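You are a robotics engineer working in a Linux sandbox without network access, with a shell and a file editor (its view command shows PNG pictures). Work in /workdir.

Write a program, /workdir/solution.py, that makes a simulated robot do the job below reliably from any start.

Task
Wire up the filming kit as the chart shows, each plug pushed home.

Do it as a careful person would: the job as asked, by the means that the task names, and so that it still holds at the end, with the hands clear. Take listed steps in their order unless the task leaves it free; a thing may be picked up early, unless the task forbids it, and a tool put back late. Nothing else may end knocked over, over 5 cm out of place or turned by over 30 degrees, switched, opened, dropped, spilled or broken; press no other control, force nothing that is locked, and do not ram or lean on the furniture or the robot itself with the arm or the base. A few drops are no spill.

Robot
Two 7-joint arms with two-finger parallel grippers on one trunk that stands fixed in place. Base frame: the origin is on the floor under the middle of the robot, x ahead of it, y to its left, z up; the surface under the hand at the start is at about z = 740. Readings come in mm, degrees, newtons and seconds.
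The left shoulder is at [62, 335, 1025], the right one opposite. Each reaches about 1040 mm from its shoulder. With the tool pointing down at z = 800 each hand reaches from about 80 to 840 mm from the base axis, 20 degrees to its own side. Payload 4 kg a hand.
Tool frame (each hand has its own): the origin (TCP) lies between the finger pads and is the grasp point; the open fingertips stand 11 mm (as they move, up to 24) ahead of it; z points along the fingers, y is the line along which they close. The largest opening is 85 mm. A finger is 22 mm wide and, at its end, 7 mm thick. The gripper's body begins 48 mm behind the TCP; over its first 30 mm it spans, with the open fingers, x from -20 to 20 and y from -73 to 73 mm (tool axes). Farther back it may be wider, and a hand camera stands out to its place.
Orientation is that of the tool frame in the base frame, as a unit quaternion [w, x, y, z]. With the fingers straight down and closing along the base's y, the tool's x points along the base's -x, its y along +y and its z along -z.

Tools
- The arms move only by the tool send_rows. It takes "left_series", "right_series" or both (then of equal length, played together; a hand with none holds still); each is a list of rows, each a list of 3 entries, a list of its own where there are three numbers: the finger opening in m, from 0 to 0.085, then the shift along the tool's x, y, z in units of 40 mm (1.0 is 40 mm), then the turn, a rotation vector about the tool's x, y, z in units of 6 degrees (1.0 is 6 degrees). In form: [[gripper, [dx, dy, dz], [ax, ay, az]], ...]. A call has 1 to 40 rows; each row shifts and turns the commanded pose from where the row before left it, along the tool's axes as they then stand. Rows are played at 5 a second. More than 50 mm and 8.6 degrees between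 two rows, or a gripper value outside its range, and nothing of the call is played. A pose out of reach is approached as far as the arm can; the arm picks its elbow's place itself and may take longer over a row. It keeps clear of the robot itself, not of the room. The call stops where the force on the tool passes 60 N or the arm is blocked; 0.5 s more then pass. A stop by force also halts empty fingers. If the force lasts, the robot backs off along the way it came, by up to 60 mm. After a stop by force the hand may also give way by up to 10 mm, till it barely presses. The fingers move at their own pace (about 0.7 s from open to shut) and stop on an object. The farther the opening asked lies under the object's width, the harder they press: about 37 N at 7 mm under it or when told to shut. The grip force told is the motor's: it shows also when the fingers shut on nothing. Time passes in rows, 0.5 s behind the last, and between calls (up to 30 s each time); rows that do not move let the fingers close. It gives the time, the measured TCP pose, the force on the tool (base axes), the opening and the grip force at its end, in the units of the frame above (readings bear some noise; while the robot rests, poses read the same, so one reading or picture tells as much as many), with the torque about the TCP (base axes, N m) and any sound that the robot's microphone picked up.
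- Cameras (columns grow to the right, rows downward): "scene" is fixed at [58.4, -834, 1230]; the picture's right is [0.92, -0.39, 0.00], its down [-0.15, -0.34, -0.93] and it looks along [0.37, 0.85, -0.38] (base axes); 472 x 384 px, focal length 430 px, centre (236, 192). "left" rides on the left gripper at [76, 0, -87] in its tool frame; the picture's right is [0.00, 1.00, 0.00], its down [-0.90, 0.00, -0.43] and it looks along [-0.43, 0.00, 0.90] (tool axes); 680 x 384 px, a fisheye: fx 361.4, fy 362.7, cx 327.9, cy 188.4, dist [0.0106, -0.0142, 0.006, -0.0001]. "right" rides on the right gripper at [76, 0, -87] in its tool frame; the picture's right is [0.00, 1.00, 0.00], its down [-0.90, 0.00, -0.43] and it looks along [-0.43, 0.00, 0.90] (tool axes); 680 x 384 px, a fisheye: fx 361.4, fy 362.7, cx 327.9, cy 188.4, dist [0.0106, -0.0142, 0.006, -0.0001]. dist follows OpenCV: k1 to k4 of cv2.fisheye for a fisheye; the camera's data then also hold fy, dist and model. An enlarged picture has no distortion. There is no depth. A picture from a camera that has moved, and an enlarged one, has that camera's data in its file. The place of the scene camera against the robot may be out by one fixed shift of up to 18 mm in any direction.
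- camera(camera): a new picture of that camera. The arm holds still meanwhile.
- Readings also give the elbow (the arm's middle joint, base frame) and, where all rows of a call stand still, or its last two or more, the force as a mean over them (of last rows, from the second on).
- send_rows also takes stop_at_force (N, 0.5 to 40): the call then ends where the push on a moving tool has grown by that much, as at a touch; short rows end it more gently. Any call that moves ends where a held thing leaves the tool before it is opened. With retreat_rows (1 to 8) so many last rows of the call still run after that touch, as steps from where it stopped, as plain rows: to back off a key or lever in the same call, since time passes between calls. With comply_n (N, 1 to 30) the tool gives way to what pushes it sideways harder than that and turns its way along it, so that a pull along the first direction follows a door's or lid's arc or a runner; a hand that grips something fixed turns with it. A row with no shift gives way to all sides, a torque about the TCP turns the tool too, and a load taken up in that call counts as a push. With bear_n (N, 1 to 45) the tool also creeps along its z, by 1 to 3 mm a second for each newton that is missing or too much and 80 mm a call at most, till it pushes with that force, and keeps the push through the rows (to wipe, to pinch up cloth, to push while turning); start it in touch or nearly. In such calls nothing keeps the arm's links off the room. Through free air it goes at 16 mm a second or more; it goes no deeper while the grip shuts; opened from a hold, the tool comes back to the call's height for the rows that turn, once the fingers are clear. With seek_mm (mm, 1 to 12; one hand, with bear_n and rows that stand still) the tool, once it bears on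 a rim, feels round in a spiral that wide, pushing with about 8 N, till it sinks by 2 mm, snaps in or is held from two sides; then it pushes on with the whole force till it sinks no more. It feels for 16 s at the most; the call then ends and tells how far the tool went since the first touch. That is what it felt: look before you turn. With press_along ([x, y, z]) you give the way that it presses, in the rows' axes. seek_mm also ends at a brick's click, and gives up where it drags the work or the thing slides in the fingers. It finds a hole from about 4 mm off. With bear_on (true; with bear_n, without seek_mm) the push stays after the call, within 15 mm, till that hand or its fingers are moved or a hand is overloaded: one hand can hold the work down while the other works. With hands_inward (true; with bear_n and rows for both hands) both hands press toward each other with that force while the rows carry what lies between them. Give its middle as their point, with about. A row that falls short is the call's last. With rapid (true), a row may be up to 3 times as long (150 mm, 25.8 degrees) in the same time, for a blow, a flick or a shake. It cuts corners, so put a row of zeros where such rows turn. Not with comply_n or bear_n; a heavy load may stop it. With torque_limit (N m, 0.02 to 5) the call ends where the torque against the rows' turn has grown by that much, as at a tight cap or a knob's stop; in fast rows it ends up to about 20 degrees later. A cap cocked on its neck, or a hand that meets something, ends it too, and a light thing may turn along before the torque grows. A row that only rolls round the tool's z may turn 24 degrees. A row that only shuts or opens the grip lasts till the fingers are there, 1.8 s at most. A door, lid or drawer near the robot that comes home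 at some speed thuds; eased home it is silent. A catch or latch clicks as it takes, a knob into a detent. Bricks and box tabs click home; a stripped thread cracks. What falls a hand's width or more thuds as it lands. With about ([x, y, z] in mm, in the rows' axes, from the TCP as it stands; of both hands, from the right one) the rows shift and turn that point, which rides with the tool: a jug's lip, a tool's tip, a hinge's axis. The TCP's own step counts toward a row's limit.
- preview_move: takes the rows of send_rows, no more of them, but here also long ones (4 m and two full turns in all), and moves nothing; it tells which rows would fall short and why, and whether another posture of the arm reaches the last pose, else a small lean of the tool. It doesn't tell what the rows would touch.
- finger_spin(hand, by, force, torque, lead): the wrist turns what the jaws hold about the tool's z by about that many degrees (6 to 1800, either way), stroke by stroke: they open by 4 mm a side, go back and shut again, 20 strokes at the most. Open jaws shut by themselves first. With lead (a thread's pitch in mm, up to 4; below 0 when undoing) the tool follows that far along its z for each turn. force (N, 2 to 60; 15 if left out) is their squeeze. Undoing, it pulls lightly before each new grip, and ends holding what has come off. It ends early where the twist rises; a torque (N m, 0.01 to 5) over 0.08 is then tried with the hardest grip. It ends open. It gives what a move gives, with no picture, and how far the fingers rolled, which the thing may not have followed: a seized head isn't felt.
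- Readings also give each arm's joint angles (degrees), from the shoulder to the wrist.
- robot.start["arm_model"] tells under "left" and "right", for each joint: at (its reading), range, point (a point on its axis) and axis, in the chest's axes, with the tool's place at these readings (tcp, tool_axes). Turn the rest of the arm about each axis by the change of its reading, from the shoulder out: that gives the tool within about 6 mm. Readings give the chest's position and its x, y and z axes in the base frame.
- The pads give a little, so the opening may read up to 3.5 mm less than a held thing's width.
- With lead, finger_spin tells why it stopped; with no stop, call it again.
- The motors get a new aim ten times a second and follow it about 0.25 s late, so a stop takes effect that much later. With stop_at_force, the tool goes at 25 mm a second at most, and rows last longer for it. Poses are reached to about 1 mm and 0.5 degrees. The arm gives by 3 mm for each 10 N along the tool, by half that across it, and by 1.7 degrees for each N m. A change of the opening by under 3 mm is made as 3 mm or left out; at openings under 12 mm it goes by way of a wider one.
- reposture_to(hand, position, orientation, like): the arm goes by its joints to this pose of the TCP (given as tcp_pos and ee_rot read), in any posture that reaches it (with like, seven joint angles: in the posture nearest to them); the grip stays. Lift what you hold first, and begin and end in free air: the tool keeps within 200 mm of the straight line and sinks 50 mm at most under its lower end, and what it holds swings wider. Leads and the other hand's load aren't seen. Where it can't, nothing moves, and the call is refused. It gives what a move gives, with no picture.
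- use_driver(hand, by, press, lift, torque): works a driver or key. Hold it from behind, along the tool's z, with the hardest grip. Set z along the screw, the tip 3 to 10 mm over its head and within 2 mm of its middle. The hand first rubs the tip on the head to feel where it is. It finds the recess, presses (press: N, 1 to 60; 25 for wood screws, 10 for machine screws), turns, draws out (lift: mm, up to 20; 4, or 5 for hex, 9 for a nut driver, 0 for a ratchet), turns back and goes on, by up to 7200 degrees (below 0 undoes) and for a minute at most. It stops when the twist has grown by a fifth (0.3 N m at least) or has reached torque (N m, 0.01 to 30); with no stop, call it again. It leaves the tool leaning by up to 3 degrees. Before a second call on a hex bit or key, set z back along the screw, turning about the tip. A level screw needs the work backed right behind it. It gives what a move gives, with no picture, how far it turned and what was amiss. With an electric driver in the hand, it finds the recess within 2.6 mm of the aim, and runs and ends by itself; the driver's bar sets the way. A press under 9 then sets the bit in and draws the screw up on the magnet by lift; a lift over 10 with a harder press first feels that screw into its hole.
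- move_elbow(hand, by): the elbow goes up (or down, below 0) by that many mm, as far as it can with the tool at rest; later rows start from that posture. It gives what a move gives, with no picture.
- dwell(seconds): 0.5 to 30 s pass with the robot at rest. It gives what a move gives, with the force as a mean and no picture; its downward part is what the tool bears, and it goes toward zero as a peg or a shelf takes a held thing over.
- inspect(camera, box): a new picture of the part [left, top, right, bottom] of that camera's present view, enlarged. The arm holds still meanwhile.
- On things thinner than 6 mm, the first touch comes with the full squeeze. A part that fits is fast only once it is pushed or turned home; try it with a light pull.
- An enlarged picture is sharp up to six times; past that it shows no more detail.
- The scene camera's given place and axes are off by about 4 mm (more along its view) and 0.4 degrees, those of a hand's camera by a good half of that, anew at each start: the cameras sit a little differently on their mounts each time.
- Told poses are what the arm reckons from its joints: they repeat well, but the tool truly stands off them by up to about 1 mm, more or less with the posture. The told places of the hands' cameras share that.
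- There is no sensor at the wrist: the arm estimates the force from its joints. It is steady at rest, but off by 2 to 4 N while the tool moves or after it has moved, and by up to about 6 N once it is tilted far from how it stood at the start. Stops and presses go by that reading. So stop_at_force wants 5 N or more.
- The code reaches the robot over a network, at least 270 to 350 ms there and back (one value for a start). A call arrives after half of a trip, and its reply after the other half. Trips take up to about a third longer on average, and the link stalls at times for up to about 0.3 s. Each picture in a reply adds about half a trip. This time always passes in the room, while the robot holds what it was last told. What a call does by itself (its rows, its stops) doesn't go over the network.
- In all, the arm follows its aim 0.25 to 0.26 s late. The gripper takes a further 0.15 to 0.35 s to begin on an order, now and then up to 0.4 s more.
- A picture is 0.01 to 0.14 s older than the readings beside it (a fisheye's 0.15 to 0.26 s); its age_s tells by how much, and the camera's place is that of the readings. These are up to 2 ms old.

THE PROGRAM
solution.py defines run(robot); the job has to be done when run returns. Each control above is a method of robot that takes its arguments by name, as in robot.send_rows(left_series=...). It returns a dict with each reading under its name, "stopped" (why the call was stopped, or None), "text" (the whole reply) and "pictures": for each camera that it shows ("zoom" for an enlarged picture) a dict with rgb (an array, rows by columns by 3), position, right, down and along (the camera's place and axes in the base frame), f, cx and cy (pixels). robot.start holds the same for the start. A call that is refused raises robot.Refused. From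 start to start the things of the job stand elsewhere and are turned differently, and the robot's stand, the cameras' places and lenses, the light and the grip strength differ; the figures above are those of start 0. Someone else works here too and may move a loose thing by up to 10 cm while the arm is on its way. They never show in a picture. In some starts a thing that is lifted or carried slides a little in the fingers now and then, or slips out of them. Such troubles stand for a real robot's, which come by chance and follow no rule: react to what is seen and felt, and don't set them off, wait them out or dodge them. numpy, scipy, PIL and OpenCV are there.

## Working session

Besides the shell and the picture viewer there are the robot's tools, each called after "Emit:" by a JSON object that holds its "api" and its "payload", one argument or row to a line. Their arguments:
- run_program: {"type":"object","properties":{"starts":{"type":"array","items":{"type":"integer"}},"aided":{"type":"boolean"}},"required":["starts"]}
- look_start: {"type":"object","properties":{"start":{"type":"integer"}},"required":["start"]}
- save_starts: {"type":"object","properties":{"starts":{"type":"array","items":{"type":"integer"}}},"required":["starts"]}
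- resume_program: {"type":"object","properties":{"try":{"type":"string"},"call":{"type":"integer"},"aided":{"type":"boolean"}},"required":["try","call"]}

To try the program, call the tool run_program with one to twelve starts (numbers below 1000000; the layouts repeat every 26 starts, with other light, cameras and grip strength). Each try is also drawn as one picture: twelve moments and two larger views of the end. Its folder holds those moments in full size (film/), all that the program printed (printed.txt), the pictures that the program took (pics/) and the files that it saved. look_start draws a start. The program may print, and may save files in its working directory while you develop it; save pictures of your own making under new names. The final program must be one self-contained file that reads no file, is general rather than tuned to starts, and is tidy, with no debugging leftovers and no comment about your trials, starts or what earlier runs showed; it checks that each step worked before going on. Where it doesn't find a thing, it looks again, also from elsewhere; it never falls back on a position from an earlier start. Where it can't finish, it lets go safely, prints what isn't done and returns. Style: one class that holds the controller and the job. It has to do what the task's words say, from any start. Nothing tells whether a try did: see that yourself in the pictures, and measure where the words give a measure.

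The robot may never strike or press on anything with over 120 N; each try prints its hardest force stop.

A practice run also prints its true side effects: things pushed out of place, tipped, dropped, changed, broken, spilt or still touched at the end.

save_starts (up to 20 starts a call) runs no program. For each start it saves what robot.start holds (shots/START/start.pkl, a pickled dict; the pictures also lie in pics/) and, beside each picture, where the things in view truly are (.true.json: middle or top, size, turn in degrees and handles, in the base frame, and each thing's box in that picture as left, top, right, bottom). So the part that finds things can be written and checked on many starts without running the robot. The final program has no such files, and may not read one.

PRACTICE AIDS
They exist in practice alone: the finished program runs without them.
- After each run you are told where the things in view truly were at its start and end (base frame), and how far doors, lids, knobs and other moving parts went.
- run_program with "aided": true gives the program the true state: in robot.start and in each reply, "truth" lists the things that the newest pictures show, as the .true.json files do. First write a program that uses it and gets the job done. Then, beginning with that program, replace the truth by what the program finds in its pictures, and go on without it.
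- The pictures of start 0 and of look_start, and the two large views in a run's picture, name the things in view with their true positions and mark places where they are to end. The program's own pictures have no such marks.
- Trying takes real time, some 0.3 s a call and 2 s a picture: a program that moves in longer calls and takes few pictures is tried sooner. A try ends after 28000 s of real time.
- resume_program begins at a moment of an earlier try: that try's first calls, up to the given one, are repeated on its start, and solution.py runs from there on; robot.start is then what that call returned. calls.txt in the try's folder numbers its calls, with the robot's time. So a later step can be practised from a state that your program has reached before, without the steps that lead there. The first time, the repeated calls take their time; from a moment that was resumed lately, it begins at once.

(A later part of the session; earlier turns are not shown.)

```bash
cd /workdir; cat src/d_job.py
```

```text
    # ------------------------------------------------------------ choosing what to do

    def free_ports(self, colour):
        return [port for port in CHART[colour] if port not in self.seated]

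    def can_plug(self, hand, port):
        return all(posture(hand, (self.ports[port] + offset, tool_axes(0, TILT))) is not None
                   for offset in ((-15, 0, 22), (-65, 0, 22), (-55, 0, 90)))

    def anchors(self, colour):
        """The places of the ports in which a lead is seated."""
        return [self.ports[port] for port in CHART[colour] if port in self.seated]

    def within_cable(self, colour, place, spare):
        return all(np.linalg.norm(anchor - place) < CABLE - spare for anchor in self.anchors(colour))

    def grasps(self, hand, plan, colour, pose, wide, skews):
        """The ways in which a hand can take a plug or a stretch of cable, the best first.

        A grasp is square if it holds a plug so that it can go into a port; any other serves to move it.
        """
        others = other_leads(plan, colour)
        anything = others | plan.leads[colour]
        sight = pose[0] - plan.eye
        blur = 7 * abs(sight @ pose[1][:, 1] / sight[2])        # a plug seen at a slant looks wider
        found = []
        for skew, flip, tilt, room in product(skews, (0, 180), HEELS, (7.0, 4.5)):
            square = abs(skew) <= 30 and flip == 0 and tilt == TILT and wide > CORD
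            opening = wide / np.cos(np.radians(skew)) + 20 * np.tan(np.radians(abs(skew))) + 2 * room
            level = turn(UP, heading(pose[1]) + skew + flip)
            heel = pose[0] - level[:, 0] * (13.0 if square else HEELS[tilt])
            heel[2] = TABLE_Z + (0.8 if wide > CORD else 0.3)
            axes = level @ tool_axes(0, tilt)
            tool = heel - axes @ FINGER_HEEL, axes
            if not self.unhindered(tool, opening):
                continue
            if any(posture(hand, shifted(tool, UP * rise)) is None for rise in (0, HOVER, CLEAR_Z - tool[0][2])):
                continue
            sole = np.arange(-3, 23 - 0.3 * tilt, 2.0)
            landing, swept = (heel + np.array(list(product(sole, np.r_[across, -across], (0,)))) @ level.T
                              for across in (opening / 2 + np.arange(-1, 9, 1.5), np.arange(0, opening / 2, 1.5)))
            beside = np.abs((swept - pose[0]) @ pose[1][:, 1]) > wide / 2 + 2.5 + blur
            crowd = look_up(plan, anything, landing).mean()
            crowd += np.where(beside, look_up(plan, anything, swept), look_up(plan, others, swept)).mean()
            cost = 150 * crowd + 0.25 * abs(skew) + flip / 30 + 0.2 * tilt + (7 - room)
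            found.append(SimpleNamespace(hand=hand, tool=tool, opening=opening, cost=cost,
                                         square=square and crowd < 0.04))
        return sorted(found, key=lambda grasp: grasp.cost - 20 * grasp.square)

    def ports_for(self, plug, partner):
        """The ports for a plug, the better first: the farther one if both are far, else one that leaves no twist."""
        ports = self.free_ports(plug.colour)
        if partner is None:
            return sorted(ports, key=lambda port: abs(self.ports[port][1] - plug.pose[0][1]))
        if any(min(abs(self.ports[port][1] - end.pose[0][1]) for port in ports) > 200 for end in (plug, partner)):
            return sorted(ports, key=lambda port: -abs(self.ports[port][1] - partner.pose[0][1]))
        on_left = (plug.pose[0] - partner.pose[0]) @ (plug.pose[1][:, 1] + partner.pose[1][:, 1]) > 0
        return sorted(ports, key=lambda port: self.ports[port][1] * (-1 if on_left else 1))

    def failures_near(self, colour, place, hand=None):
        """How often a lead was tried in vain at a place; tries with the same hand count half as much again."""
        return sum(1 + 0.5 * (tried == hand) for name, spot, tried in self.failures
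                   if name == colour and np.linalg.norm((spot - place)[:2]) < 30)

    def blocks(self, plug, colour):
        """Whether a lead, once plugged in, would hang over a plug by the devices or over the start of its cable."""
        place, axes = plug.pose
        return place[0] > self.face - 85 and any(abs(place[1] - back * axes[1, 0] - self.ports[port][1]) < 80
                                                 for port in self.free_ports(colour) for back in (0, 50, 100))

    def loose_ends(self, colour, plans):
        """The loose plugs of a lead, each from the plan that shows it best, and with its ports."""
        plugs = []
        for plug in sorted((plug for plan in plans for plug in self.loose_plugs(plan, colour)),
                           key=lambda plug: np.linalg.norm(plug.pose[0] - plug.plan.eye) / 2000 - plug.score):
            if all(np.linalg.norm(plug.pose[0] - other.pose[0]) > 18 for other in plugs):
                plugs.append(plug)
        plugs = plugs[:len(self.free_ports(colour))]
        for plug in plugs:
            plug.ports = self.ports_for(plug, next((other for other in plugs if other is not plug), None))
        return plugs

    def lost_ends(self, colour, plugs, plans):
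        """Strands of a lead that end where no plug of it shows, each as its plan and its points from that end on."""
        known = [plug.pose[0] for plug in plugs] + self.anchors(colour)
        for plan in plans:
            cells = np.argwhere(cv2.blur(np.float32(plan.leads[colour]), (3, 3)) > 0.9) + plan.low
            for cell, yaw in product(cells[::len(cells) // 5 + 1], range(0, 360, 90)):
                strand = trace(plan, colour, cell, yaw)[::-1]
                if (len(strand) > 10 and abs(strand[0][1] - plan.eye[1]) < 370
                        and all(np.linalg.norm((strand[0] - end)[:2]) > 55 for end in known)):
                    yield plan, strand

    def goes_direct(self, hand, tool, port):
        """Whether a plug that a hand takes at this pose can go straight on to a port."""
        before_port = self.ports[port] + [-55, 0, 70], tool_axes(0, TILT)
        return self.can_plug(hand, port) and self.route(hand, shifted(tool, UP * 90), before_port, 60.0, MOST_SWING)

    def choose(self, plans):
        """The most promising next step; None if there is none.

        The leads go in the order of the chart, but plugs that a lead would cover are first taken out of its way,
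        and a lead that gives trouble waits for the next, which may be lying on it.
        """
        def offer(cost, place, hand, action, *arguments):
            cost += 25 * self.failures_near(colour, place, hand) + 30 * self.efforts.count(colour)
            steps.append(SimpleNamespace(cost=cost, mark=(colour, place, hand), action=action, arguments=arguments))

        steps = []
        for rank, colour in enumerate(CHART):
            plugs = self.loose_ends(colour, plans)
            for plug in plugs:
                place, axes = plug.pose
                urgency = next(early for early, name in enumerate(CHART) if name == colour or self.blocks(plug, name))
                cost = 130 * urgency - 70 * (place[0] > self.face - 85) + 20 * (urgency < rank)
                cost += 100 * max(0, 0.85 - plug.score) + 0.01 * abs(self.ports[plug.ports[0]][1] - place[1])
                for hand in SIDE:
                    for grasp in self.grasps(hand, plug.plan, colour, plug.pose, PLUGS[colour].wide, SKEWS)[:1]:
                        ports = plug.ports if urgency == rank and grasp.square else ()
                        port = next((port for port in ports if self.goes_direct(hand, grasp.tool, port)), None)
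                        toil = 25 if port is None else 6 * ports.index(port) + reach_over(hand, self.ports[port])
                        offer(cost + grasp.cost + toil + reach_over(hand, place), place, hand,
                              self.take_plug, plug, grasp, port, plans)
                plan, strand = max(((plan, trace(plan, colour, place - 25 * axes[:, 0], heading(axes) + 180))
                                    for plan in plans), key=lambda traced: len(traced[1]))
                offer(cost + 60, place, None, self.drag_out, colour, plan, np.vstack([place, strand]))
            if len(plugs) < len(self.free_ports(colour)):
                for plan, strand in self.lost_ends(colour, plugs, plans):
                    cost = 130 * rank + 60 - 0.2 * len(strand) - 20 * self.hangs(strand)
                    offer(cost, strand[0], None, self.drag_out, colour, plan, strand)
        return min(steps, key=lambda step: step.cost, default=None)

    def hangs(self, strand):
        """Whether a strand's end hangs over the table's edge."""
        return strand[0][0] < self.edge + 15

    def spots(self, plug, plans):
        """Poses at which a plug may be set down, the best first: in the clear, and with its cable trailing behind."""
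        colour, target = plug.colour, self.ports[plug.ports[0]]
        paired = len(plug.ports) > 1
        clearances = [cv2.distanceTransform(np.uint8(~(other_leads(plan, colour) | plan.leads[colour] & paired)),
                                            cv2.DIST_L2, 3) for plan in plans]
        anchor, spots = plug.pose[0] - 130 * plug.pose[1][:, 0], []
        for x, y, bend in product(np.arange(self.edge + 60, self.face - 95, 20.0), np.arange(-400, 401, 25.0), BENDS):
            place = np.array([x, self.middle + y, TABLE_Z + PLUGS[colour].thick / 2])
            trail = place - anchor
            axes = turn(UP, np.degrees(np.arctan2(trail[1], trail[0])) + bend)
            plan, clearance = min(zip(plans, clearances), key=lambda pair: abs(pair[0].eye[1] - place[1]))
            room = look_up(plan, clearance, place + np.outer((-25, -8, 8, 25), axes[:, 0])).min()
            cost = (0.1 * np.linalg.norm(place - plug.pose[0]) + 0.3 * max(0, 130 - np.linalg.norm(trail))
                    + 2 * max(0, 28 - room) + 0.03 * abs(place[1] - target[1]) + 0.3 * abs(bend)
                    + 0.05 * abs(self.face - 150 - x) + 30 * self.failures_near(colour, place))
            if self.within_cable(colour, place, 60):
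                spots.append((cost, (place, axes)))
        return [pose for _, pose in sorted(spots, key=lambda spot: spot[0])]

    def spot_for(self, hand, plug, held, plans):
        """The tool's pose at which to set a plug down so that a hand can take it from there to a port."""
        def handy(place, axes):
            retakes = [(place + axes @ [-10, 0, 22] + shift, axes @ tool_axes(yaw, TILT))
                       for yaw, shift in product((0, -15, 15), (-15 * AHEAD, 15 * AHEAD, 120 * UP))]
            return (all(self.unhindered(retake, 45) for retake in retakes)
                    and any(all(posture(taker, retake) is not None for retake in retakes)
                            and self.goes_direct(taker, retakes[0], port) for taker, port in takers))

        takers = [(taker, port) for taker, port in product(SIDE, plug.ports) if self.can_plug(taker, port)]
        kind = PLUGS[plug.colour]
        on_edge = not kind.round and abs(self.width(hand) - kind.thick) < 2
        rolls = np.array([1, -1]) * (-1) ** len(self.failures) * TIP_OVER if on_edge else [0.0]
        for (place, axes), roll in product(self.spots(plug, plans), rolls):
            tool = compose((place, axes @ turn(AHEAD, roll)), invert(held))
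            lowest = (tool[0] + hand_corners(self.width(hand) + 14) @ tool[1].T)[:, 2].min()
            tool = shifted(tool, UP * max(0.0, TABLE_Z + 0.5 - lowest))
            if (all(posture(hand, shifted(tool, UP * rise)) is not None for rise in (0, 120))
                    and self.unhindered(tool, 45) and handy(place, axes)
                    and self.carry_route(hand, plug.colour, shifted(tool, UP * 25))):
                return tool
        raise Setback("no room to set the plug down")

    # ------------------------------------------------------------ the steps

    def close_look(self, plug, grasp):
        """Find a plug again from just above it; a second picture, from beside that, tells how it is pitched.

        Tells what share of its outline fits.
        """
        hand, colour, place = grasp.hand, plug.colour, plug.pose[0]
        above = shifted(grasp.tool, UP * (CLEAR_Z - grasp.tool[0][2]))
        besides = [shifted(above, aside * above[1][:, 1]) for aside in (120, -120, 70, -70)]
        besides = [pose for pose in besides if self.clearance(pose, 50) > 25 and posture(hand, pose) is not None]
        views = []
        for pose in besides[:1]:
            self.travel(hand, pose, 50)
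            views.append(self.zoom(hand, place, 50))
        self.travel(hand, shifted(grasp.tool, UP * HOVER), 50)
        self.spread_elbow(hand)
        views.append(self.zoom(hand, place, 75))
        plug.plan = self.plan_of(views[-1], place[:2] - 80, place[:2] + 80, place[2])
        self.trim(plug.plan)
        near = [seen for seen in self.loose_plugs(plug.plan, colour) if np.linalg.norm(seen.pose[0] - place) < 35]
        place, axes = min(near, key=lambda seen: np.linalg.norm(seen.pose[0] - place) - 50 * seen.score, default=plug).pose
        guesses = [((at_level(views[-1], place, place[2] + rise), axes @ turn(LEFT, pitch) @ turn(AHEAD, roll)))
                   for rise, pitch, roll in ((0, 0, 0), (4, 0, 0), (4, -15, 0), (4, 15, 0), (4, 0, 90))]
        (place, axes), share = max((fit_plug(views, colour, guess, (5, 5, 3, 3, 5, 10)) for guess in guesses),
                                   key=lambda fit: fit[1])
        if not near and share < 0.5:
            raise Setback("the plug is not where it was seen")
        plug.pose = resting(colour, place, np.degrees(np.arctan2(axes[1, 0], axes[0, 0])), pitch_of(axes))
        return share

    def pick_up(self, grasp):
        """Lower the open fingers to a grasp, stopping at a touch, and take hold. Gives the tool's pose at the table.

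        The fingers close in small steps and squeeze only when raised a little, so that nothing is wedged under them.
        """
        hand = grasp.hand
        self.travel(hand, shifted(grasp.tool, UP * HOVER), grasp.opening)
        if not self.move(hand, shifted(grasp.tool, UP * 30), step=15, stop_at_force=12):
            raise Setback("something is in the way")
        self.move(hand, grasp.tool, step=3, stop_at_force=7)
        if self.pose(hand)[0][2] > grasp.tool[0][2] + 6:
            raise Setback("the fingers met something")
        while self.opening[hand] > max(0, self.width(hand) - 3):
            self.grip(hand, self.opening[hand] - 3.5 if self.opening[hand] > 8 else 0)
        tool = self.pose(hand)
        if not self.move(hand, shifted(self.aim[hand], UP * 8), step=3) or self.width(hand) < self.opening[hand] + 1:
            self.grip(hand, grasp.opening)
            raise Setback("nothing stayed in the fingers")
        self.grip(hand, 0)
        return tool

    def take_plug(self, plug, grasp, port, plans):
        """Take a loose plug and put it into a port, if one is given and the grasp allows; else move it into the open."""
        hand, colour, kind = grasp.hand, plug.colour, PLUGS[plug.colour]
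        self.make_room(hand, plug.pose[0])
        if port:
            self.make_room(hand, self.ports[port])
            self.sight_port(hand, port)
        plain = self.close_look(plug, grasp) > 0.5
        options = self.grasps(hand, plug.plan, colour, plug.pose, kind.wide, SKEWS)
        if not options:
            raise Setback("the plug can't be taken as it lies")
        tool, (place, axes) = self.pick_up(options[0]), plug.pose
        if self.width(hand) < 0.5 * kind.thick:
            raise Setback("the fingers missed the plug")
        flat = self.holds(hand, colour)
        yaw = heading(axes) + flat * ((heading(tool[1]) - heading(axes) + 90) % 180 - 90)
        held = compose(invert(tool), resting(colour, place, yaw, pitch_of(axes)))
        if port and plain and flat and options[0].square:
            seen, share = self.look_in_hand(hand, colour, held, (0,))
            hold = seen[0], held[1]
            before_port = self.tool_for(hand, port, hold, kind.tip + 25)
            if share > 0.5 and self.can_push(hold) and self.carry_route(hand, colour, before_port):
                self.carry(hand, colour, before_port)
                self.plug_in(hand, colour, port, self.check_hold(hand, colour, hold, seen))
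                return
        self.failures.append((colour, plug.pose[0], hand))
        self.set_down(hand, colour, self.spot_for(hand, plug, held, plans))

    def holds(self, hand, colour):
        """Whether the fingers lie flat on the sides of a plug's body."""
        return abs(self.width(hand) - PLUGS[colour].wide + 0.5) < 2.5

    def can_push(self, held):
        """Whether a plug stands far enough out of the fingers, and at such an angle that the hand clears the devices."""
        place, axes = invert(held)
        return (place + axes @ FINGER_TOE)[0] < HALF_BODY + 2 and 12 < np.degrees(np.arcsin(axes[0, 2])) < 45

    def set_down(self, hand, colour, tool):
        self.make_room(hand, tool[0])
        self.carry(hand, colour, shifted(tool, UP * 25))
        self.release(hand, tool)

    def release(self, hand, tool):
        """Lower what the hand holds till it touches the table, and draw the open fingers back from it."""
        self.move(hand, shifted(tool, UP * 1.0), step=4, stop_at_force=7)
        self.grip(hand, self.width(hand) + 14)
        self.move(hand, shifted(self.aim[hand], -30 * tool[1][:, 2]), step=10)

    def along_ray(self, hand, held, axis, shift):
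        """A held plug's pose, moved along the camera's ray till it has shifted by so much along a base axis."""
        ray = held[0] - self.mount[hand][0]
        return shifted(held, ray * shift / (axis @ self.pose(hand)[1] @ ray))

    def look_in_hand(self, hand, colour, held, pitches):
        """A held plug's pose in the tool frame, sought round `held` and at its height; and the share of it that fits."""
        tool = self.pose(hand)
        place, axes = expected = compose(tool, held)
        view = self.zoom(hand, place - 2 * axes[:, 0], 36)
        centred = -held[0][1]
        shifts = [(0, 0, 0), (0, centred - 2, 0), (0, centred + 2, 0)]
        shifts += product((0, -5, 5, -10, 10), [centred], pitches)
        fits = [fit_plug([view], colour, compose(expected, (np.array([along, aside, 0]), turn(LEFT, pitch))),
                         (3, 3, 3, 1, 3, 2), gripped=True) for along, aside, pitch in shifts]
        seen, share = max(fits, key=lambda fit: fit[1] - 0.012 * abs(pitch_of(fit[0][1]) - pitch_of(axes)))
        return compose(invert(tool), (at_level(view, seen[0], place[2]), seen[1])), share

    def check_hold(self, hand, colour, held, seen):
        """The pose of a carried plug in the tool frame: `held`, moved by as much as it has slid since it was `seen`."""
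        now, share = self.look_in_hand(hand, colour, seen, (0, -12, 12))
        held = now[0], held[1] @ turn(LEFT, turn_between(seen[1], now[1])[1])
        if not (share > 0.45 and self.holds(hand, colour) and self.can_push(held)):
            raise Setback("the plug has slid too far in the fingers")
        return held

    def drag_out(self, colour, plan, strand):
        """Draw the end of a strand, whose plug can't be taken or doesn't show, into the open by its cable."""
        self.failures.append((colour, strand[0], None))
        options = []
        for index, hand in product(range(3, min(len(strand) - 2, 48), 2), SIDE):
            along = strand[index + 2] - strand[index - 2]
            stretch = strand[index], turn(UP, np.degrees(np.arctan2(along[1], along[0])))
            length = np.linalg.norm(np.diff(strand[:index + 1], axis=0), axis=1).sum()
            for grasp in self.grasps(hand, plan, colour, stretch, CORD, (0, -30, 30))[:1]:
                cost = grasp.cost + reach_over(hand, stretch[0])
                cost += 0.5 * length if self.hangs(strand) else 0.15 * abs(length - 55)
                cost += sum(0.5 * max(0, 160 - np.linalg.norm(stretch[0] - anchor)) for anchor in self.anchors(colour))
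                options.append((cost + 10 * self.failures_near(colour, stretch[0], hand), grasp, stretch, length))
        if not options:
            raise Setback(f"the {colour} cable can't be taken either")
        _, grasp, stretch, length = min(options, key=lambda option: option[0])
        hand = grasp.hand
        self.failures.append((colour, stretch[0], hand))
        self.make_room(hand, stretch[0])
        self.travel(hand, shifted(grasp.tool, UP * HOVER), 50)
        self.spread_elbow(hand)
        close = self.plan_of(self.zoom(hand, stretch[0], 60), stretch[0][:2] - 50, stretch[0][:2] + 50, stretch[0][2])
        self.trim(close)
        stretch, share = settle(close, colour, stretch)
        options = self.grasps(hand, close, colour, stretch, CORD, (0, -15, 15, -30, 30))
        if share < 0.45 or not options:
            raise Setback("the cable is not where it was seen")
        tool = self.pick_up(options[0])
        if self.hangs(strand):
            self.hoist(hand, colour, tool, stretch[0])
        else:
            self.set_down(hand, colour, self.drag_goal(hand, colour, tool, strand[0], stretch[0], length))

    def drag_goal(self, hand, colour, start, end, place, length):
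        """The tool's pose that brings a lead's end into the open, when at `start` it holds a place `length` from it."""
        goals = []
        for x, y in product(np.arange(self.edge + 40, self.face - 80, 25.0), np.arange(-300, 301, 30.0)):
            shift = np.array([x - place[0], y, 0])
            trailed, tool = dragged(end, place, shift, length), shifted(start, shift)
            if (self.within_cable(colour, place + shift, length + 30) and abs(place[1] + y - self.middle) < 480
                    and self.unhindered(tool, 30, 15)
                    and all(posture(hand, shifted(tool, UP * rise)) is not None for rise in (0, 120))):
                cost = max(0, trailed[0] - self.face + 120) + max(0, self.edge + 90 - trailed[0])
                goals.append((cost + 0.1 * np.linalg.norm(shift) + 100 * (np.linalg.norm(trailed - end) < 50), tool))
        if not goals:
            raise Setback("no room to draw the cable")
        return min(goals, key=lambda goal: goal[0])[1]

    def hoist(self, hand, colour, tool, place):
        """Raise a cable, held at a place, till the end that hangs over the edge is above the table; lay it down there."""
        root = [*self.anchors(colour), np.array([self.face, place[1], PORT_Z])][0] - 45 * AHEAD
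        slack = max(110.0, np.linalg.norm(place - root) - 10)
        outward = 1 if root[1] > self.ports[self.free_ports(colour)[0]][1] else -1
        for side, back, share in product((outward, -outward), (40, 95), (1.0, 0.7)):
            top = shifted(tool, root - place + [-back, 0, np.sqrt(slack ** 2 - back ** 2)])
            goal = shifted(tool, (root - place + [-90, side * share * np.sqrt(slack ** 2 - 100 ** 2), 0]) * [1, 1, 0])
            up, down = self.route(hand, self.aim[hand], top, 20.0), self.route(hand, top, shifted(goal, UP * 25), 20.0)
            if up and down:
                self.make_room(hand, top[0], goal[0])
                if not self.follow(hand, up + down, stop_at_force=SNAG_FORCE):
                    raise Setback("the cable caught on something")
                self.release(hand, goal)
                return
        raise Setback("no room to raise the cable")

PLUG_IN

    # ------------------------------------------------------------ the job

    def recheck(self, port):
        """Look at a plug in its port once more, and push it on if it is not home."""
        hand = self.seated[port].hand
        self.make_room(hand, self.ports[port])
        self.travel(hand, self.port_view(self.sighted[hand, port] - AHEAD * HALF_BODY), 40)
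        self.make_sure(port)

    def attempt(self, action, *arguments):
        """Do a step, and leave both hands empty and raised however it went. Tells whether it worked."""
        try:
            action(*arguments)
            return True
        except (Setback, self.robot.Refused) as reason:
            print(f"Setback: {reason}.")
            return False
        finally:
            for hand in SIDE:
                if self.aim[hand][0][2] < CLEAR_Z - 5:
                    self.let_go(hand)

    def next_step(self, stray):
        """Look over the table and do the most promising step."""
        step = self.choose(self.overview(stray))
        if step is None:
            raise Setback("no loose plug shows")
        self.efforts.append(step.mark[0])
        if not self.attempt(step.action, *step.arguments):
            self.failures.append(step.mark)
            raise Setback("it has to be tried anew")

    def wire_up(self):
        """Work till every port has its plug and all are seen to be home."""
        stray = np.zeros(3)
        for number in range(MOST_STEPS):
            if any(self.free_ports(colour) for colour in CHART):
                worked = self.attempt(self.next_step, stray)
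                stray = np.array([25 * np.cos(2.4 * number) - 10, 50 * np.sin(2.4 * number), 0]) * (not worked)
            elif all([self.attempt(self.recheck, port) for port in PORTS if port in self.seated]):
                return

    def run(self):
        if any(self.attempt(self.survey) for _ in range(2)):
            self.wire_up()
        for hand in SIDE:
            self.attempt(self.travel, hand, self.rest_pose(hand), 85)
        missing = [port for ports in CHART.values() for port in ports
                   if port not in self.seated or not self.seated[port].home]
        print(f"Not done: no plug is home in {', '.join(missing)}." if missing else "All eight plugs are home.")


def run(robot):
    Wiring(robot).run()
```

```bash
cd /workdir; cat src/e_plug.py; cat dev/dbg.py; cat dev/res.sh; cat dev/sum.py dev/plans.py dev/offs.py dev/ed.py
```

```text
    # ------------------------------------------------------------ plugging

    def tool_for(self, hand, port, held, gap):
        """The tool's pose that holds the plug in line with a port, its body `gap` short of the plate."""
        return compose((self.sighted[hand, port] - AHEAD * (HALF_BODY + gap), np.eye(3)), invert(held))

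    def give(self, hand):
        """How far the tool yields, in mm and degrees about the base axes, for each newton that it pushes ahead."""
        model, chest = self.start["arm_model"][hand], np.array(self.start["chest axes"]).T
        spin, shift, axes, points = chest, np.array(self.start["chest position"]), [], []
        for at, now, point, axis in zip(model["at"], self.reply[hand + "_joint angles"], model["point"], model["axis"]):
            axes.append(spin @ axis)
            points.append(spin @ point + shift)
            spin = spin @ turn(axis, now - at)
            shift = points[-1] - spin @ point
        place, tool = self.pose(hand)
        torques = np.einsum("ij,ij->i", np.cross(place + tool[:, 2] * 23 - points, -AHEAD), axes) / 1000
        yields = np.array(axes) * (torques / JOINT_STIFFNESS)[:, None]
        linear = np.cross(yields, place - points).sum(0) - 0.05 * AHEAD - 0.27 * tool[:, 2] * tool[0, 2]
        return linear, np.degrees(yields.sum(0) + 0.008 * np.cross(tool[:, 2] * 0.023, -AHEAD))

    def line_up(self, hand, tool):
        """Come up to a pose from behind. Gives the aim that keeps the tool on that line, in spite of the arm's sag."""
        self.move(hand, shifted(tool, -9 * AHEAD), step=6)
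        line = tool
        for left in (4, 2, 0):
            self.play(hand, between(self.aim[hand], shifted(line, -left * AHEAD), 0, 2))
            line = shifted(line, (tool[0] - self.pose(hand)[0]) * [0, 0.7, 0.7])
        return line

    def push(self, hand, line, forces, limit):
        """Push ahead along a line, with the next of the forces whenever the tool sticks. Gives the x it came to.

        It ends after a plug's snap or at x = limit. The aim leads the tool by as much as the arm gives under the
        force, which keeps the push straight.
        """
        linear, angular = self.give(hand)
        reached, forces = self.pose(hand)[0][0], list(forces)
        while forces and reached < limit and not self.snapped and not self.reply["stopped"]:
            before = reached
            for _ in range(2):
                pressing = np.r_[reached, line[0][1:]] - linear * forces[0], turn(angular, -forces[0]) @ line[1]
                self.play(hand, between(self.aim[hand], pressing, 0, 2) + [pressing] * 2)
                reached = self.pose(hand)[0][0]
                self.pushed(hand, forces[0])  # DEV
                if not self.snapped:
                    break
            if reached - before < 0.7:
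                forces.pop(0)
        return reached

    def ease_off(self, hand):
        self.play(hand, between(self.aim[hand], self.pose(hand), 0, 5))

    def plug_in(self, hand, colour, port, held):
        """Put a plug that is held before its port into it, and push it home."""
        tip = PLUGS[colour].tip
        self.snapped = False
        for aside in AIMS:
            aimed = compose(held, (np.array([0, *aside]), np.eye(3)))
            home = self.tool_for(hand, port, aimed, 0)[0][0]
            line = self.line_up(hand, self.tool_for(hand, port, aimed, tip + 3))
            touched = self.push(hand, line, (3, 6, 9), home + 5)
            reached = self.push(hand, line, (12, 15, 18), home + 5)
            if self.snapped or reached > touched + 0.6 or reached > home - tip + 7:
                break
            # The tip rests on the plate. That tells how far from the camera the plug really is.
            held = self.along_ray(hand, held, AHEAD, home - tip - reached)
            self.ease_off(hand)
        else:
            del self.sighted[hand, port]
            raise Setback(f"the plug did not find the opening of {port}")
        reached = self.push(hand, line, GRIP_FORCES, home + 3)
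        self.ease_off(hand)
        self.seated[port] = SimpleNamespace(hand=hand, colour=colour, y=self.pose(hand)[0][1], home=self.snapped)
        if not self.snapped:
            self.push_from_behind(port, max(home - reached, 4))
        self.make_sure(port)
        self.efforts.clear()

    def push_from_behind(self, port, gap):
        """Take a plug that stands out of its port by the strain relief, and push on the back of its body."""
        seat, axes = self.seated[port], tool_axes(0, TILT)
        hand, plate = seat.hand, self.sighted[seat.hand, port][0]
        self.snapped = False
        for back in (4, 8, 12):
            toe = np.array([plate - gap - 2 * HALF_BODY - back, seat.y, PORT_Z - 2])
            line = toe - axes @ FINGER_TOE, axes
            self.grip(hand, PLUGS[seat.colour].wide + 8)
            self.move(hand, line, step=8)
            self.grip(hand, RELIEF + 1.5)
            if self.width(hand) < RELIEF + 2.8:
                limit = line[0][0] + back + gap + 8
                self.push(hand, line, (3, 6), limit)
                self.grip(hand, 0)
                for force, rock in product(SHOULDER_FORCES, ROCKS):
                    self.push(hand, shifted(line, rock), (force,), limit)
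                self.ease_off(hand)
                break
        seat.home = self.snapped

    def take_out(self, port):
        """Draw a plug that does not go home out of its port again."""
        seat, axes = self.seated[port], tool_axes(0, TILT)
        toe = np.array([self.sighted[seat.hand, port][0] - 9, seat.y, PORT_Z - 6])
        self.move(seat.hand, (toe - axes @ FINGER_TOE, axes), step=8, stop_at_force=10)
        self.grip(seat.hand, 0)
        self.move(seat.hand, shifted(self.aim[seat.hand], -50 * AHEAD), step=5)
        if self.width(seat.hand) > RELIEF:
            del self.seated[port], self.sighted[seat.hand, port]

    def make_sure(self, port):
        """Let go of a plug and see that it is home in its port; if it stands out, push it on."""
        seat = self.seated[port]
        for last_look in (False, True):
            self.grip(seat.hand, PLUGS[seat.colour].wide + 14)
            self.move(seat.hand, self.port_view(self.sighted[seat.hand, port] - AHEAD * HALF_BODY), step=12)
            gap = self.gap_at(seat.hand, port, seat.colour)
            if gap is None:
                del self.seated[port]
                raise Setback(f"no {seat.colour} plug shows in {port}")
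            seat.home = gap < (2.5 if seat.home else 1.5 if last_look else -np.inf)
            if seat.home:
                return
            if not last_look:
                self.push_from_behind(port, max(gap, 0))
        self.take_out(port)
        raise Setback(f"the {seat.colour} plug does not go home in {port}")


# ======== DEV HOOKS
import builtins, pickle, time, traceback
np.set_printoptions(precision=1, suppress=True, linewidth=200)
W = [None]
def print(*a, **k):
    with open('log.txt', 'a') as f: builtins.print(f"{W[0].reply['clock']:.0f}" if W[0] else '', *a, file=f, **k)
def true_plug(colour, near):
    T = [t for t in W[0].truth if t['name'] == colour + ' plug']
    if not T: return ''
    cs = [np.array(t['centre']) + turn(UP, t['yaw'] + 90)[:, 0] * (10 - PLUGS[colour].tip) / 2 for t in T]
    i = int(np.argmin([np.linalg.norm(c - near) for c in cs]))
    return f"T{cs[i]} {wrap(T[i]['yaw'] + 90):.0f} {T[i]['tilt']}"
def ps(p): return f"{p[0]} {Rotation.from_matrix(p[1]).as_euler('ZYX', degrees=True)}"
def hook(name, after=None, before=None):
    old = getattr(Wiring, name)
    def new(self, *a, **k):
        if before: before(self, *a, **k)
        r = old(self, *a, **k)
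        if after: after(self, r, *a, **k)
        return r
    new.__name__ = name
    setattr(Wiring, name, new)
def enlarge(self, hand, box):
    r = self.robot.inspect(camera=hand, box=[int(side) for side in box]); self.truth = r.get('truth', []); self.npic += 1
    v = make_view(r['pictures']['zoom']); cv2.imwrite(f'z{self.npic:03d}.png', v.rgb[:, :, ::-1])
    pickle.dump(dict(eye=v.eye, focal=v.focal, axes=v.axes, centre=v.centre, truth=self.truth, tool=self.pose(hand), hand=hand), open(f'z{self.npic:03d}.pkl', 'wb'))
    return v
Wiring.enlarge = enlarge; Wiring.npic = 0; Wiring.truth = []; Wiring.ncall = 0
_fit_plug = fit_plug
def fit_plug(views, colour, pose, spread, gripped=False):
    r = _fit_plug(views, colour, pose, spread, gripped)
    return r
hook('__init__', lambda s, r, *a: W.__setitem__(0, s))
hook('survey', lambda s, r: print('survey', r, s.face, s.middle))
hook('choose', lambda s, r, plans: print(f'STEP z{s.npic} c{s.stepcall}', r and (round(r.cost), r.action.__name__, *r.mark), 'edge', s.edge))
hook('take_plug', before=lambda s, plug, g, port, plans: print('  take', g.hand, f'head {heading(plug.pose[1]):.0f} score {plug.score:.2f}', port))
hook('pick_up', lambda s, r, g: print('  down', f'w {s.width(g.hand)} yaw {heading(g.tool[1]):.0f} tilt {np.degrees(np.arccos(min(1,-g.tool[1][2,2]))):.0f} open {g.opening:.0f} cost {g.cost:.0f} sq {g.square}', r[0] - g.tool[0], s.reply['stopped'] or '', np.round(s.reply[g.hand + '_joint angles']), swivel(s, g.hand)))
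hook('sight_port', lambda s, r, h, p: print(f'  port z{s.npic}', s.sighted[h, p], s.sighted[h, p] - s.ports[p]))
hook('close_look', lambda s, r, p, g: print('  close', f'z{s.npic}', ps(p.pose), f'sh {r:.2f}', true_plug(p.colour, p.pose[0])))
hook('look_in_hand', lambda s, r, h, c, held, *a, **k: print(f'  inhand z{s.npic} w {s.width(h)}', r[0][0], 'd', ps(compose(invert(held), r[0])), f'sh {r[1]:.2f}', compose(s.pose(h), r[0])[0], true_plug(c, s.pose(h)[0])))
hook('gap_at', lambda s, r, h, p, c: print(f'  gap {p}', r if r is None else round(r, 2), f'z{s.npic}', true_plug(c, s.ports[p])))
hook('set_down', before=lambda s, h, c, t: print('  set_down w', s.width(h), s.pose(h)[0], round(heading(s.pose(h)[1])), '->', t[0], round(heading(t[1]))))
hook('reposture', lambda s, r, h: print('  reposture', h, s.pose(h)[0], swivel(s, h)))
def swivel(s, h):
    p, R = s.pose(h); S = SHOULDER * [1, SIDE[h], 1]; u = p - R[:, 2] * WRIST_TO_TCP - S; u /= np.linalg.norm(u); e = s.reply[h + '_elbow'] - S
    a = UP - u[2] * u; a /= np.linalg.norm(a); return round(np.degrees(np.arctan2(SIDE[h] * e @ np.cross(a, u), e @ a)))
hook('follow', lambda s, r, h, poses, **k: r or k.get('stop_at_force') == 7 or print('  SHORT', h, poses[-1][0], round(heading(poses[-1][1])), s.pose(h)[0], round(heading(s.pose(h)[1])), np.round(s.reply[h + '_joint angles']), s.reply['stopped'], s.reply[h + '_ft_force'], swivel(s, h), s.reply['text'][:200].replace('\n', ' ')))
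def pushed(s, h, f):
    print('   push', (s.pose(h)[0] - s.ref).round(1), (np.array(s.reply[h + '_ft_force']) - s.f0).round(0), 'SNAP' * ('heard' in s.reply['text']), f, s.reply['stopped'] or '')
Wiring.pushed = pushed
def lined(s, r, h, tool):
    s.f0 = np.array(s.reply[h + '_ft_force']); s.ref = tool[0] + AHEAD * (s.tip + 3); print('   lined', s.pose(h)[0] - s.ref, r[0] - tool[0])
hook('line_up', lined)
hook('plug_in', before=lambda s, h, c, p, held: setattr(s, 'tip', PLUGS[c].tip))
hook('push_from_behind', lambda s, r, p, gap: print('   behind end w', s.width(s.seated[p].hand)), lambda s, p, gap: print('   behind', round(gap, 1)))
hook('let_go', before=lambda s, h: s.opening[h] == 0 and print('  let_go', s.pose(h)[0], s.width(h)))
hook('drag_out', before=lambda s, c, plan, strand: print('  strand', len(strand), strand[0][:2], strand[len(strand) // 2][:2], strand[-1][:2]))
hook('hoist', before=lambda s, h, c, t, p: print('  hoist', p))
hook('take_out', before=lambda s, p: print('  take_out'))
hook('route', lambda s, r, h, a, b, m, sw=360: r or sw < 360 or print('  no route', h, a[0], round(heading(a[1])), b[0], round(heading(b[1]))))
class Counted:
    def __init__(s, robot, n): s.r, s.n, s.start, s.Refused = robot, n, robot.start, robot.Refused
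    def __getattr__(s, name):
        def call(**k):
            r = getattr(s.r, name)(**k); s.n += 1; return r
        return call
def dump(s, stray):
    s.stepcall = s.robot.n
    d = {k: v for k, v in s.__dict__.items() if k not in ('robot', 'reply', 'start', 'lens', 'truth')}
    d['start'] = {k: s.start[k] for k in ('arm_model', 'chest axes', 'chest position')}
    d['lens'] = {h: SimpleNamespace(**{**vars(l), 'rgb': np.zeros(l.rgb.shape[:2] + (0,))}) for h, l in s.lens.items()}
    d['reply'] = {k: v for k, v in s.reply.items() if k not in ('pictures', 'truth')}
    pickle.dump(d, open(f'state_{s.robot.n}.pkl', 'wb'))
hook('next_step', before=dump)
STATE = None; FIRST = None
def run(robot):
    try:
        if STATE:
            import base64
            states = [(pickle.loads(base64.b64decode(s)), n) for s, n in STATE]
            state, globals()['MOST_STEPS'] = min(states, key=lambda s: abs(s[0]['reply']['clock'] - robot.start['clock']))
            w = W[0] = Wiring.__new__(Wiring); w.efforts = []; w.__dict__.update(state); print('resumed', robot.start['clock'])
            w.robot = Counted(robot, w.stepcall); Wiring.survey = lambda s: FIRST and FIRST(s)
            w.run()
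        else: Wiring(Counted(robot, 0)).run()
    except Exception: print(traceback.format_exc())
    builtins.print(open('log.txt').read().split('\n')[-2][:110])
#!/bin/bash
# res.sh rundir:call:steps ...
cd /workdir
{ echo "STATE=["; for a in "$@"; do IFS=: read d c n <<< "$a"; echo "('$(base64 -w0 runs/$d/state_$c.pkl)', $n),"; done; echo "]"; } > dev/opt.py
./build.sh dev/dbg.py dev/opt.py
import sys,re
for f in sys.argv[1:]:
    out=f.split('/')[1]+': '
    for l in open(f):
        if 'STEP' in l:
            m=re.search(r"'(\w+)', '(\w+)'",l); out+=f" | {l.split()[0]} "+(m[2][0].upper()+m[1][0] if m else '?')
        elif ' take ' in l: out+=l.split()[2][0]
        elif ' lined ' in l: out+=' L'
        elif ' behind ' in l and 'end' not in l: out+=' B'
        elif 'SNAP' in l: out+='!'+f"{-float(re.findall(r'\[([^\]]*)\]',l)[1].split()[0]):.0f}"
        elif 'set_down' in l: out+=' mv'
        elif 'SHORT' in l: out+=' SHORT'
        elif ' reposture' in l and int(l.split()[0])>35: out+=' REPOST'
        elif ' gap ' in l:
            g=re.search(r' (\S+) z\d+',l)[1]
            if g=='None' or float(g)>2: out+=f' gap={g}'
        elif 'Setback' in l and 'anew' not in l: out+=' <'+l.split('Setback')[1][2:62].strip()+'>'
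        elif 'Error' in l or 'done' in l or 'All eight' in l: out+=' ## '+l.strip()[:120]
    print(out)
# top-down mosaics of the overviews of a run: plans.py run [first last]
import cv2,numpy as np,re,sys
sys.path.insert(0,'dev')
from off import g,view
ims=[]
for a in sys.argv[1:]:
    d,*r=a.split(':'); L=open(f'runs/{d}/log.txt').read(); import glob,pickle; S=pickle.load(open(glob.glob(f"runs/{d}/state_*")[0],"rb")); face,mid=S["face"],S["middle"]
    steps=list(re.finditer(r'(\d+) STEP z(\d+) c(\d+) (?:\(\S+ \'(\w+)\', \'(\w+)\', array\(\[\s*([-\d.]+)\s*,\s*([-\d.]+))?',L))
    if r: steps=[m for m in steps if int(r[0])<=int(m[1])<=int(r[1])]
    for m in steps:
        xs,ys=np.meshgrid(np.arange(face+40,face-320,-1.4),np.arange(mid+480,mid-480,-1.4),indexing='ij')
        out=np.zeros(xs.shape+(3,),np.uint8); n=int(m[2])
        for k in (n-1,n):
            v,P=view(d,k); px=np.float32(g['project'](v,np.dstack([xs,ys,np.full_like(xs,745)])))
            im=cv2.remap(v.rgb,px,None,cv2.INTER_LINEAR); mk=(ys>mid)==(P['hand']=='left'); out[mk]=im[mk][:,::-1]
        if m[4]: cv2.circle(out,(int((mid+480-float(m[7]))/1.4),int((face+40-float(m[6]))/1.4)),18,(0,255,0),1)
        cv2.putText(out,f'{d[4:]} t{m[1]} c{m[3]} {m[4]} {m[5]}',(5,235),0,0.5,(0,0,0),1); ims.append(out[:257,:685])
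while len(ims)%2: ims.append(ims[0]*0)
cv2.imwrite('v/a.png',np.vstack([np.hstack(ims[i:i+2]) for i in range(0,len(ims),2)])); print(len(ims))
# offline: choose + spot_for on saved overviews
import sys,time; sys.path.insert(0,'dev')
from off import *
for a in sys.argv[1:]:
    d,n=a.split(':'); w,plans=setup(d,int(n)); t=time.time(); s=w.choose(plans)
    print(a,round(time.time()-t,1),s and (round(s.cost),s.action.__name__,s.mark, s.arguments[2] if s.action.__name__=='take_plug' else ''),end=' ')
    if s.action.__name__=='take_plug' and not s.arguments[2]:
        plug,grasp=s.arguments[:2]; h=grasp.hand; w.aim={h:grasp.tool}; w.reply={h+'_width':g['PLUGS'][plug.colour].wide}; w.opening[h]=0
        held=g['compose'](g['invert'](grasp.tool),plug.pose); t=time.time()
        try:
            tool=w.spot_for(h,plug,held,plans); p=g['compose'](tool,held); print('head',round(g['heading'](plug.pose[1])),'->',p[0],round(g['heading'](p[1])),'mid',round(w.middle),round(time.time()-t,1),end='')
        except RuntimeError as e: print(e,round(time.time()-t,1),end='')
    print()

def sub(path, old, new, count=1):
    s=open(path).read()
    assert s.count(old)>=1, (path, old[:60])
    open(path,'w').write(s.replace(old,new,count))
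def marks(path, start, end, new):
    s=open(path).read(); i=s.index(start); j=s.index(end,i)
    open(path,'w').write(s[:i]+new+s[j:])
A,B,C,D,Ee,G='src/a_head.py','src/b_vis.py','src/c_ctl.py','src/d_job.py','src/e_plug.py','dev/dbg.py'
```

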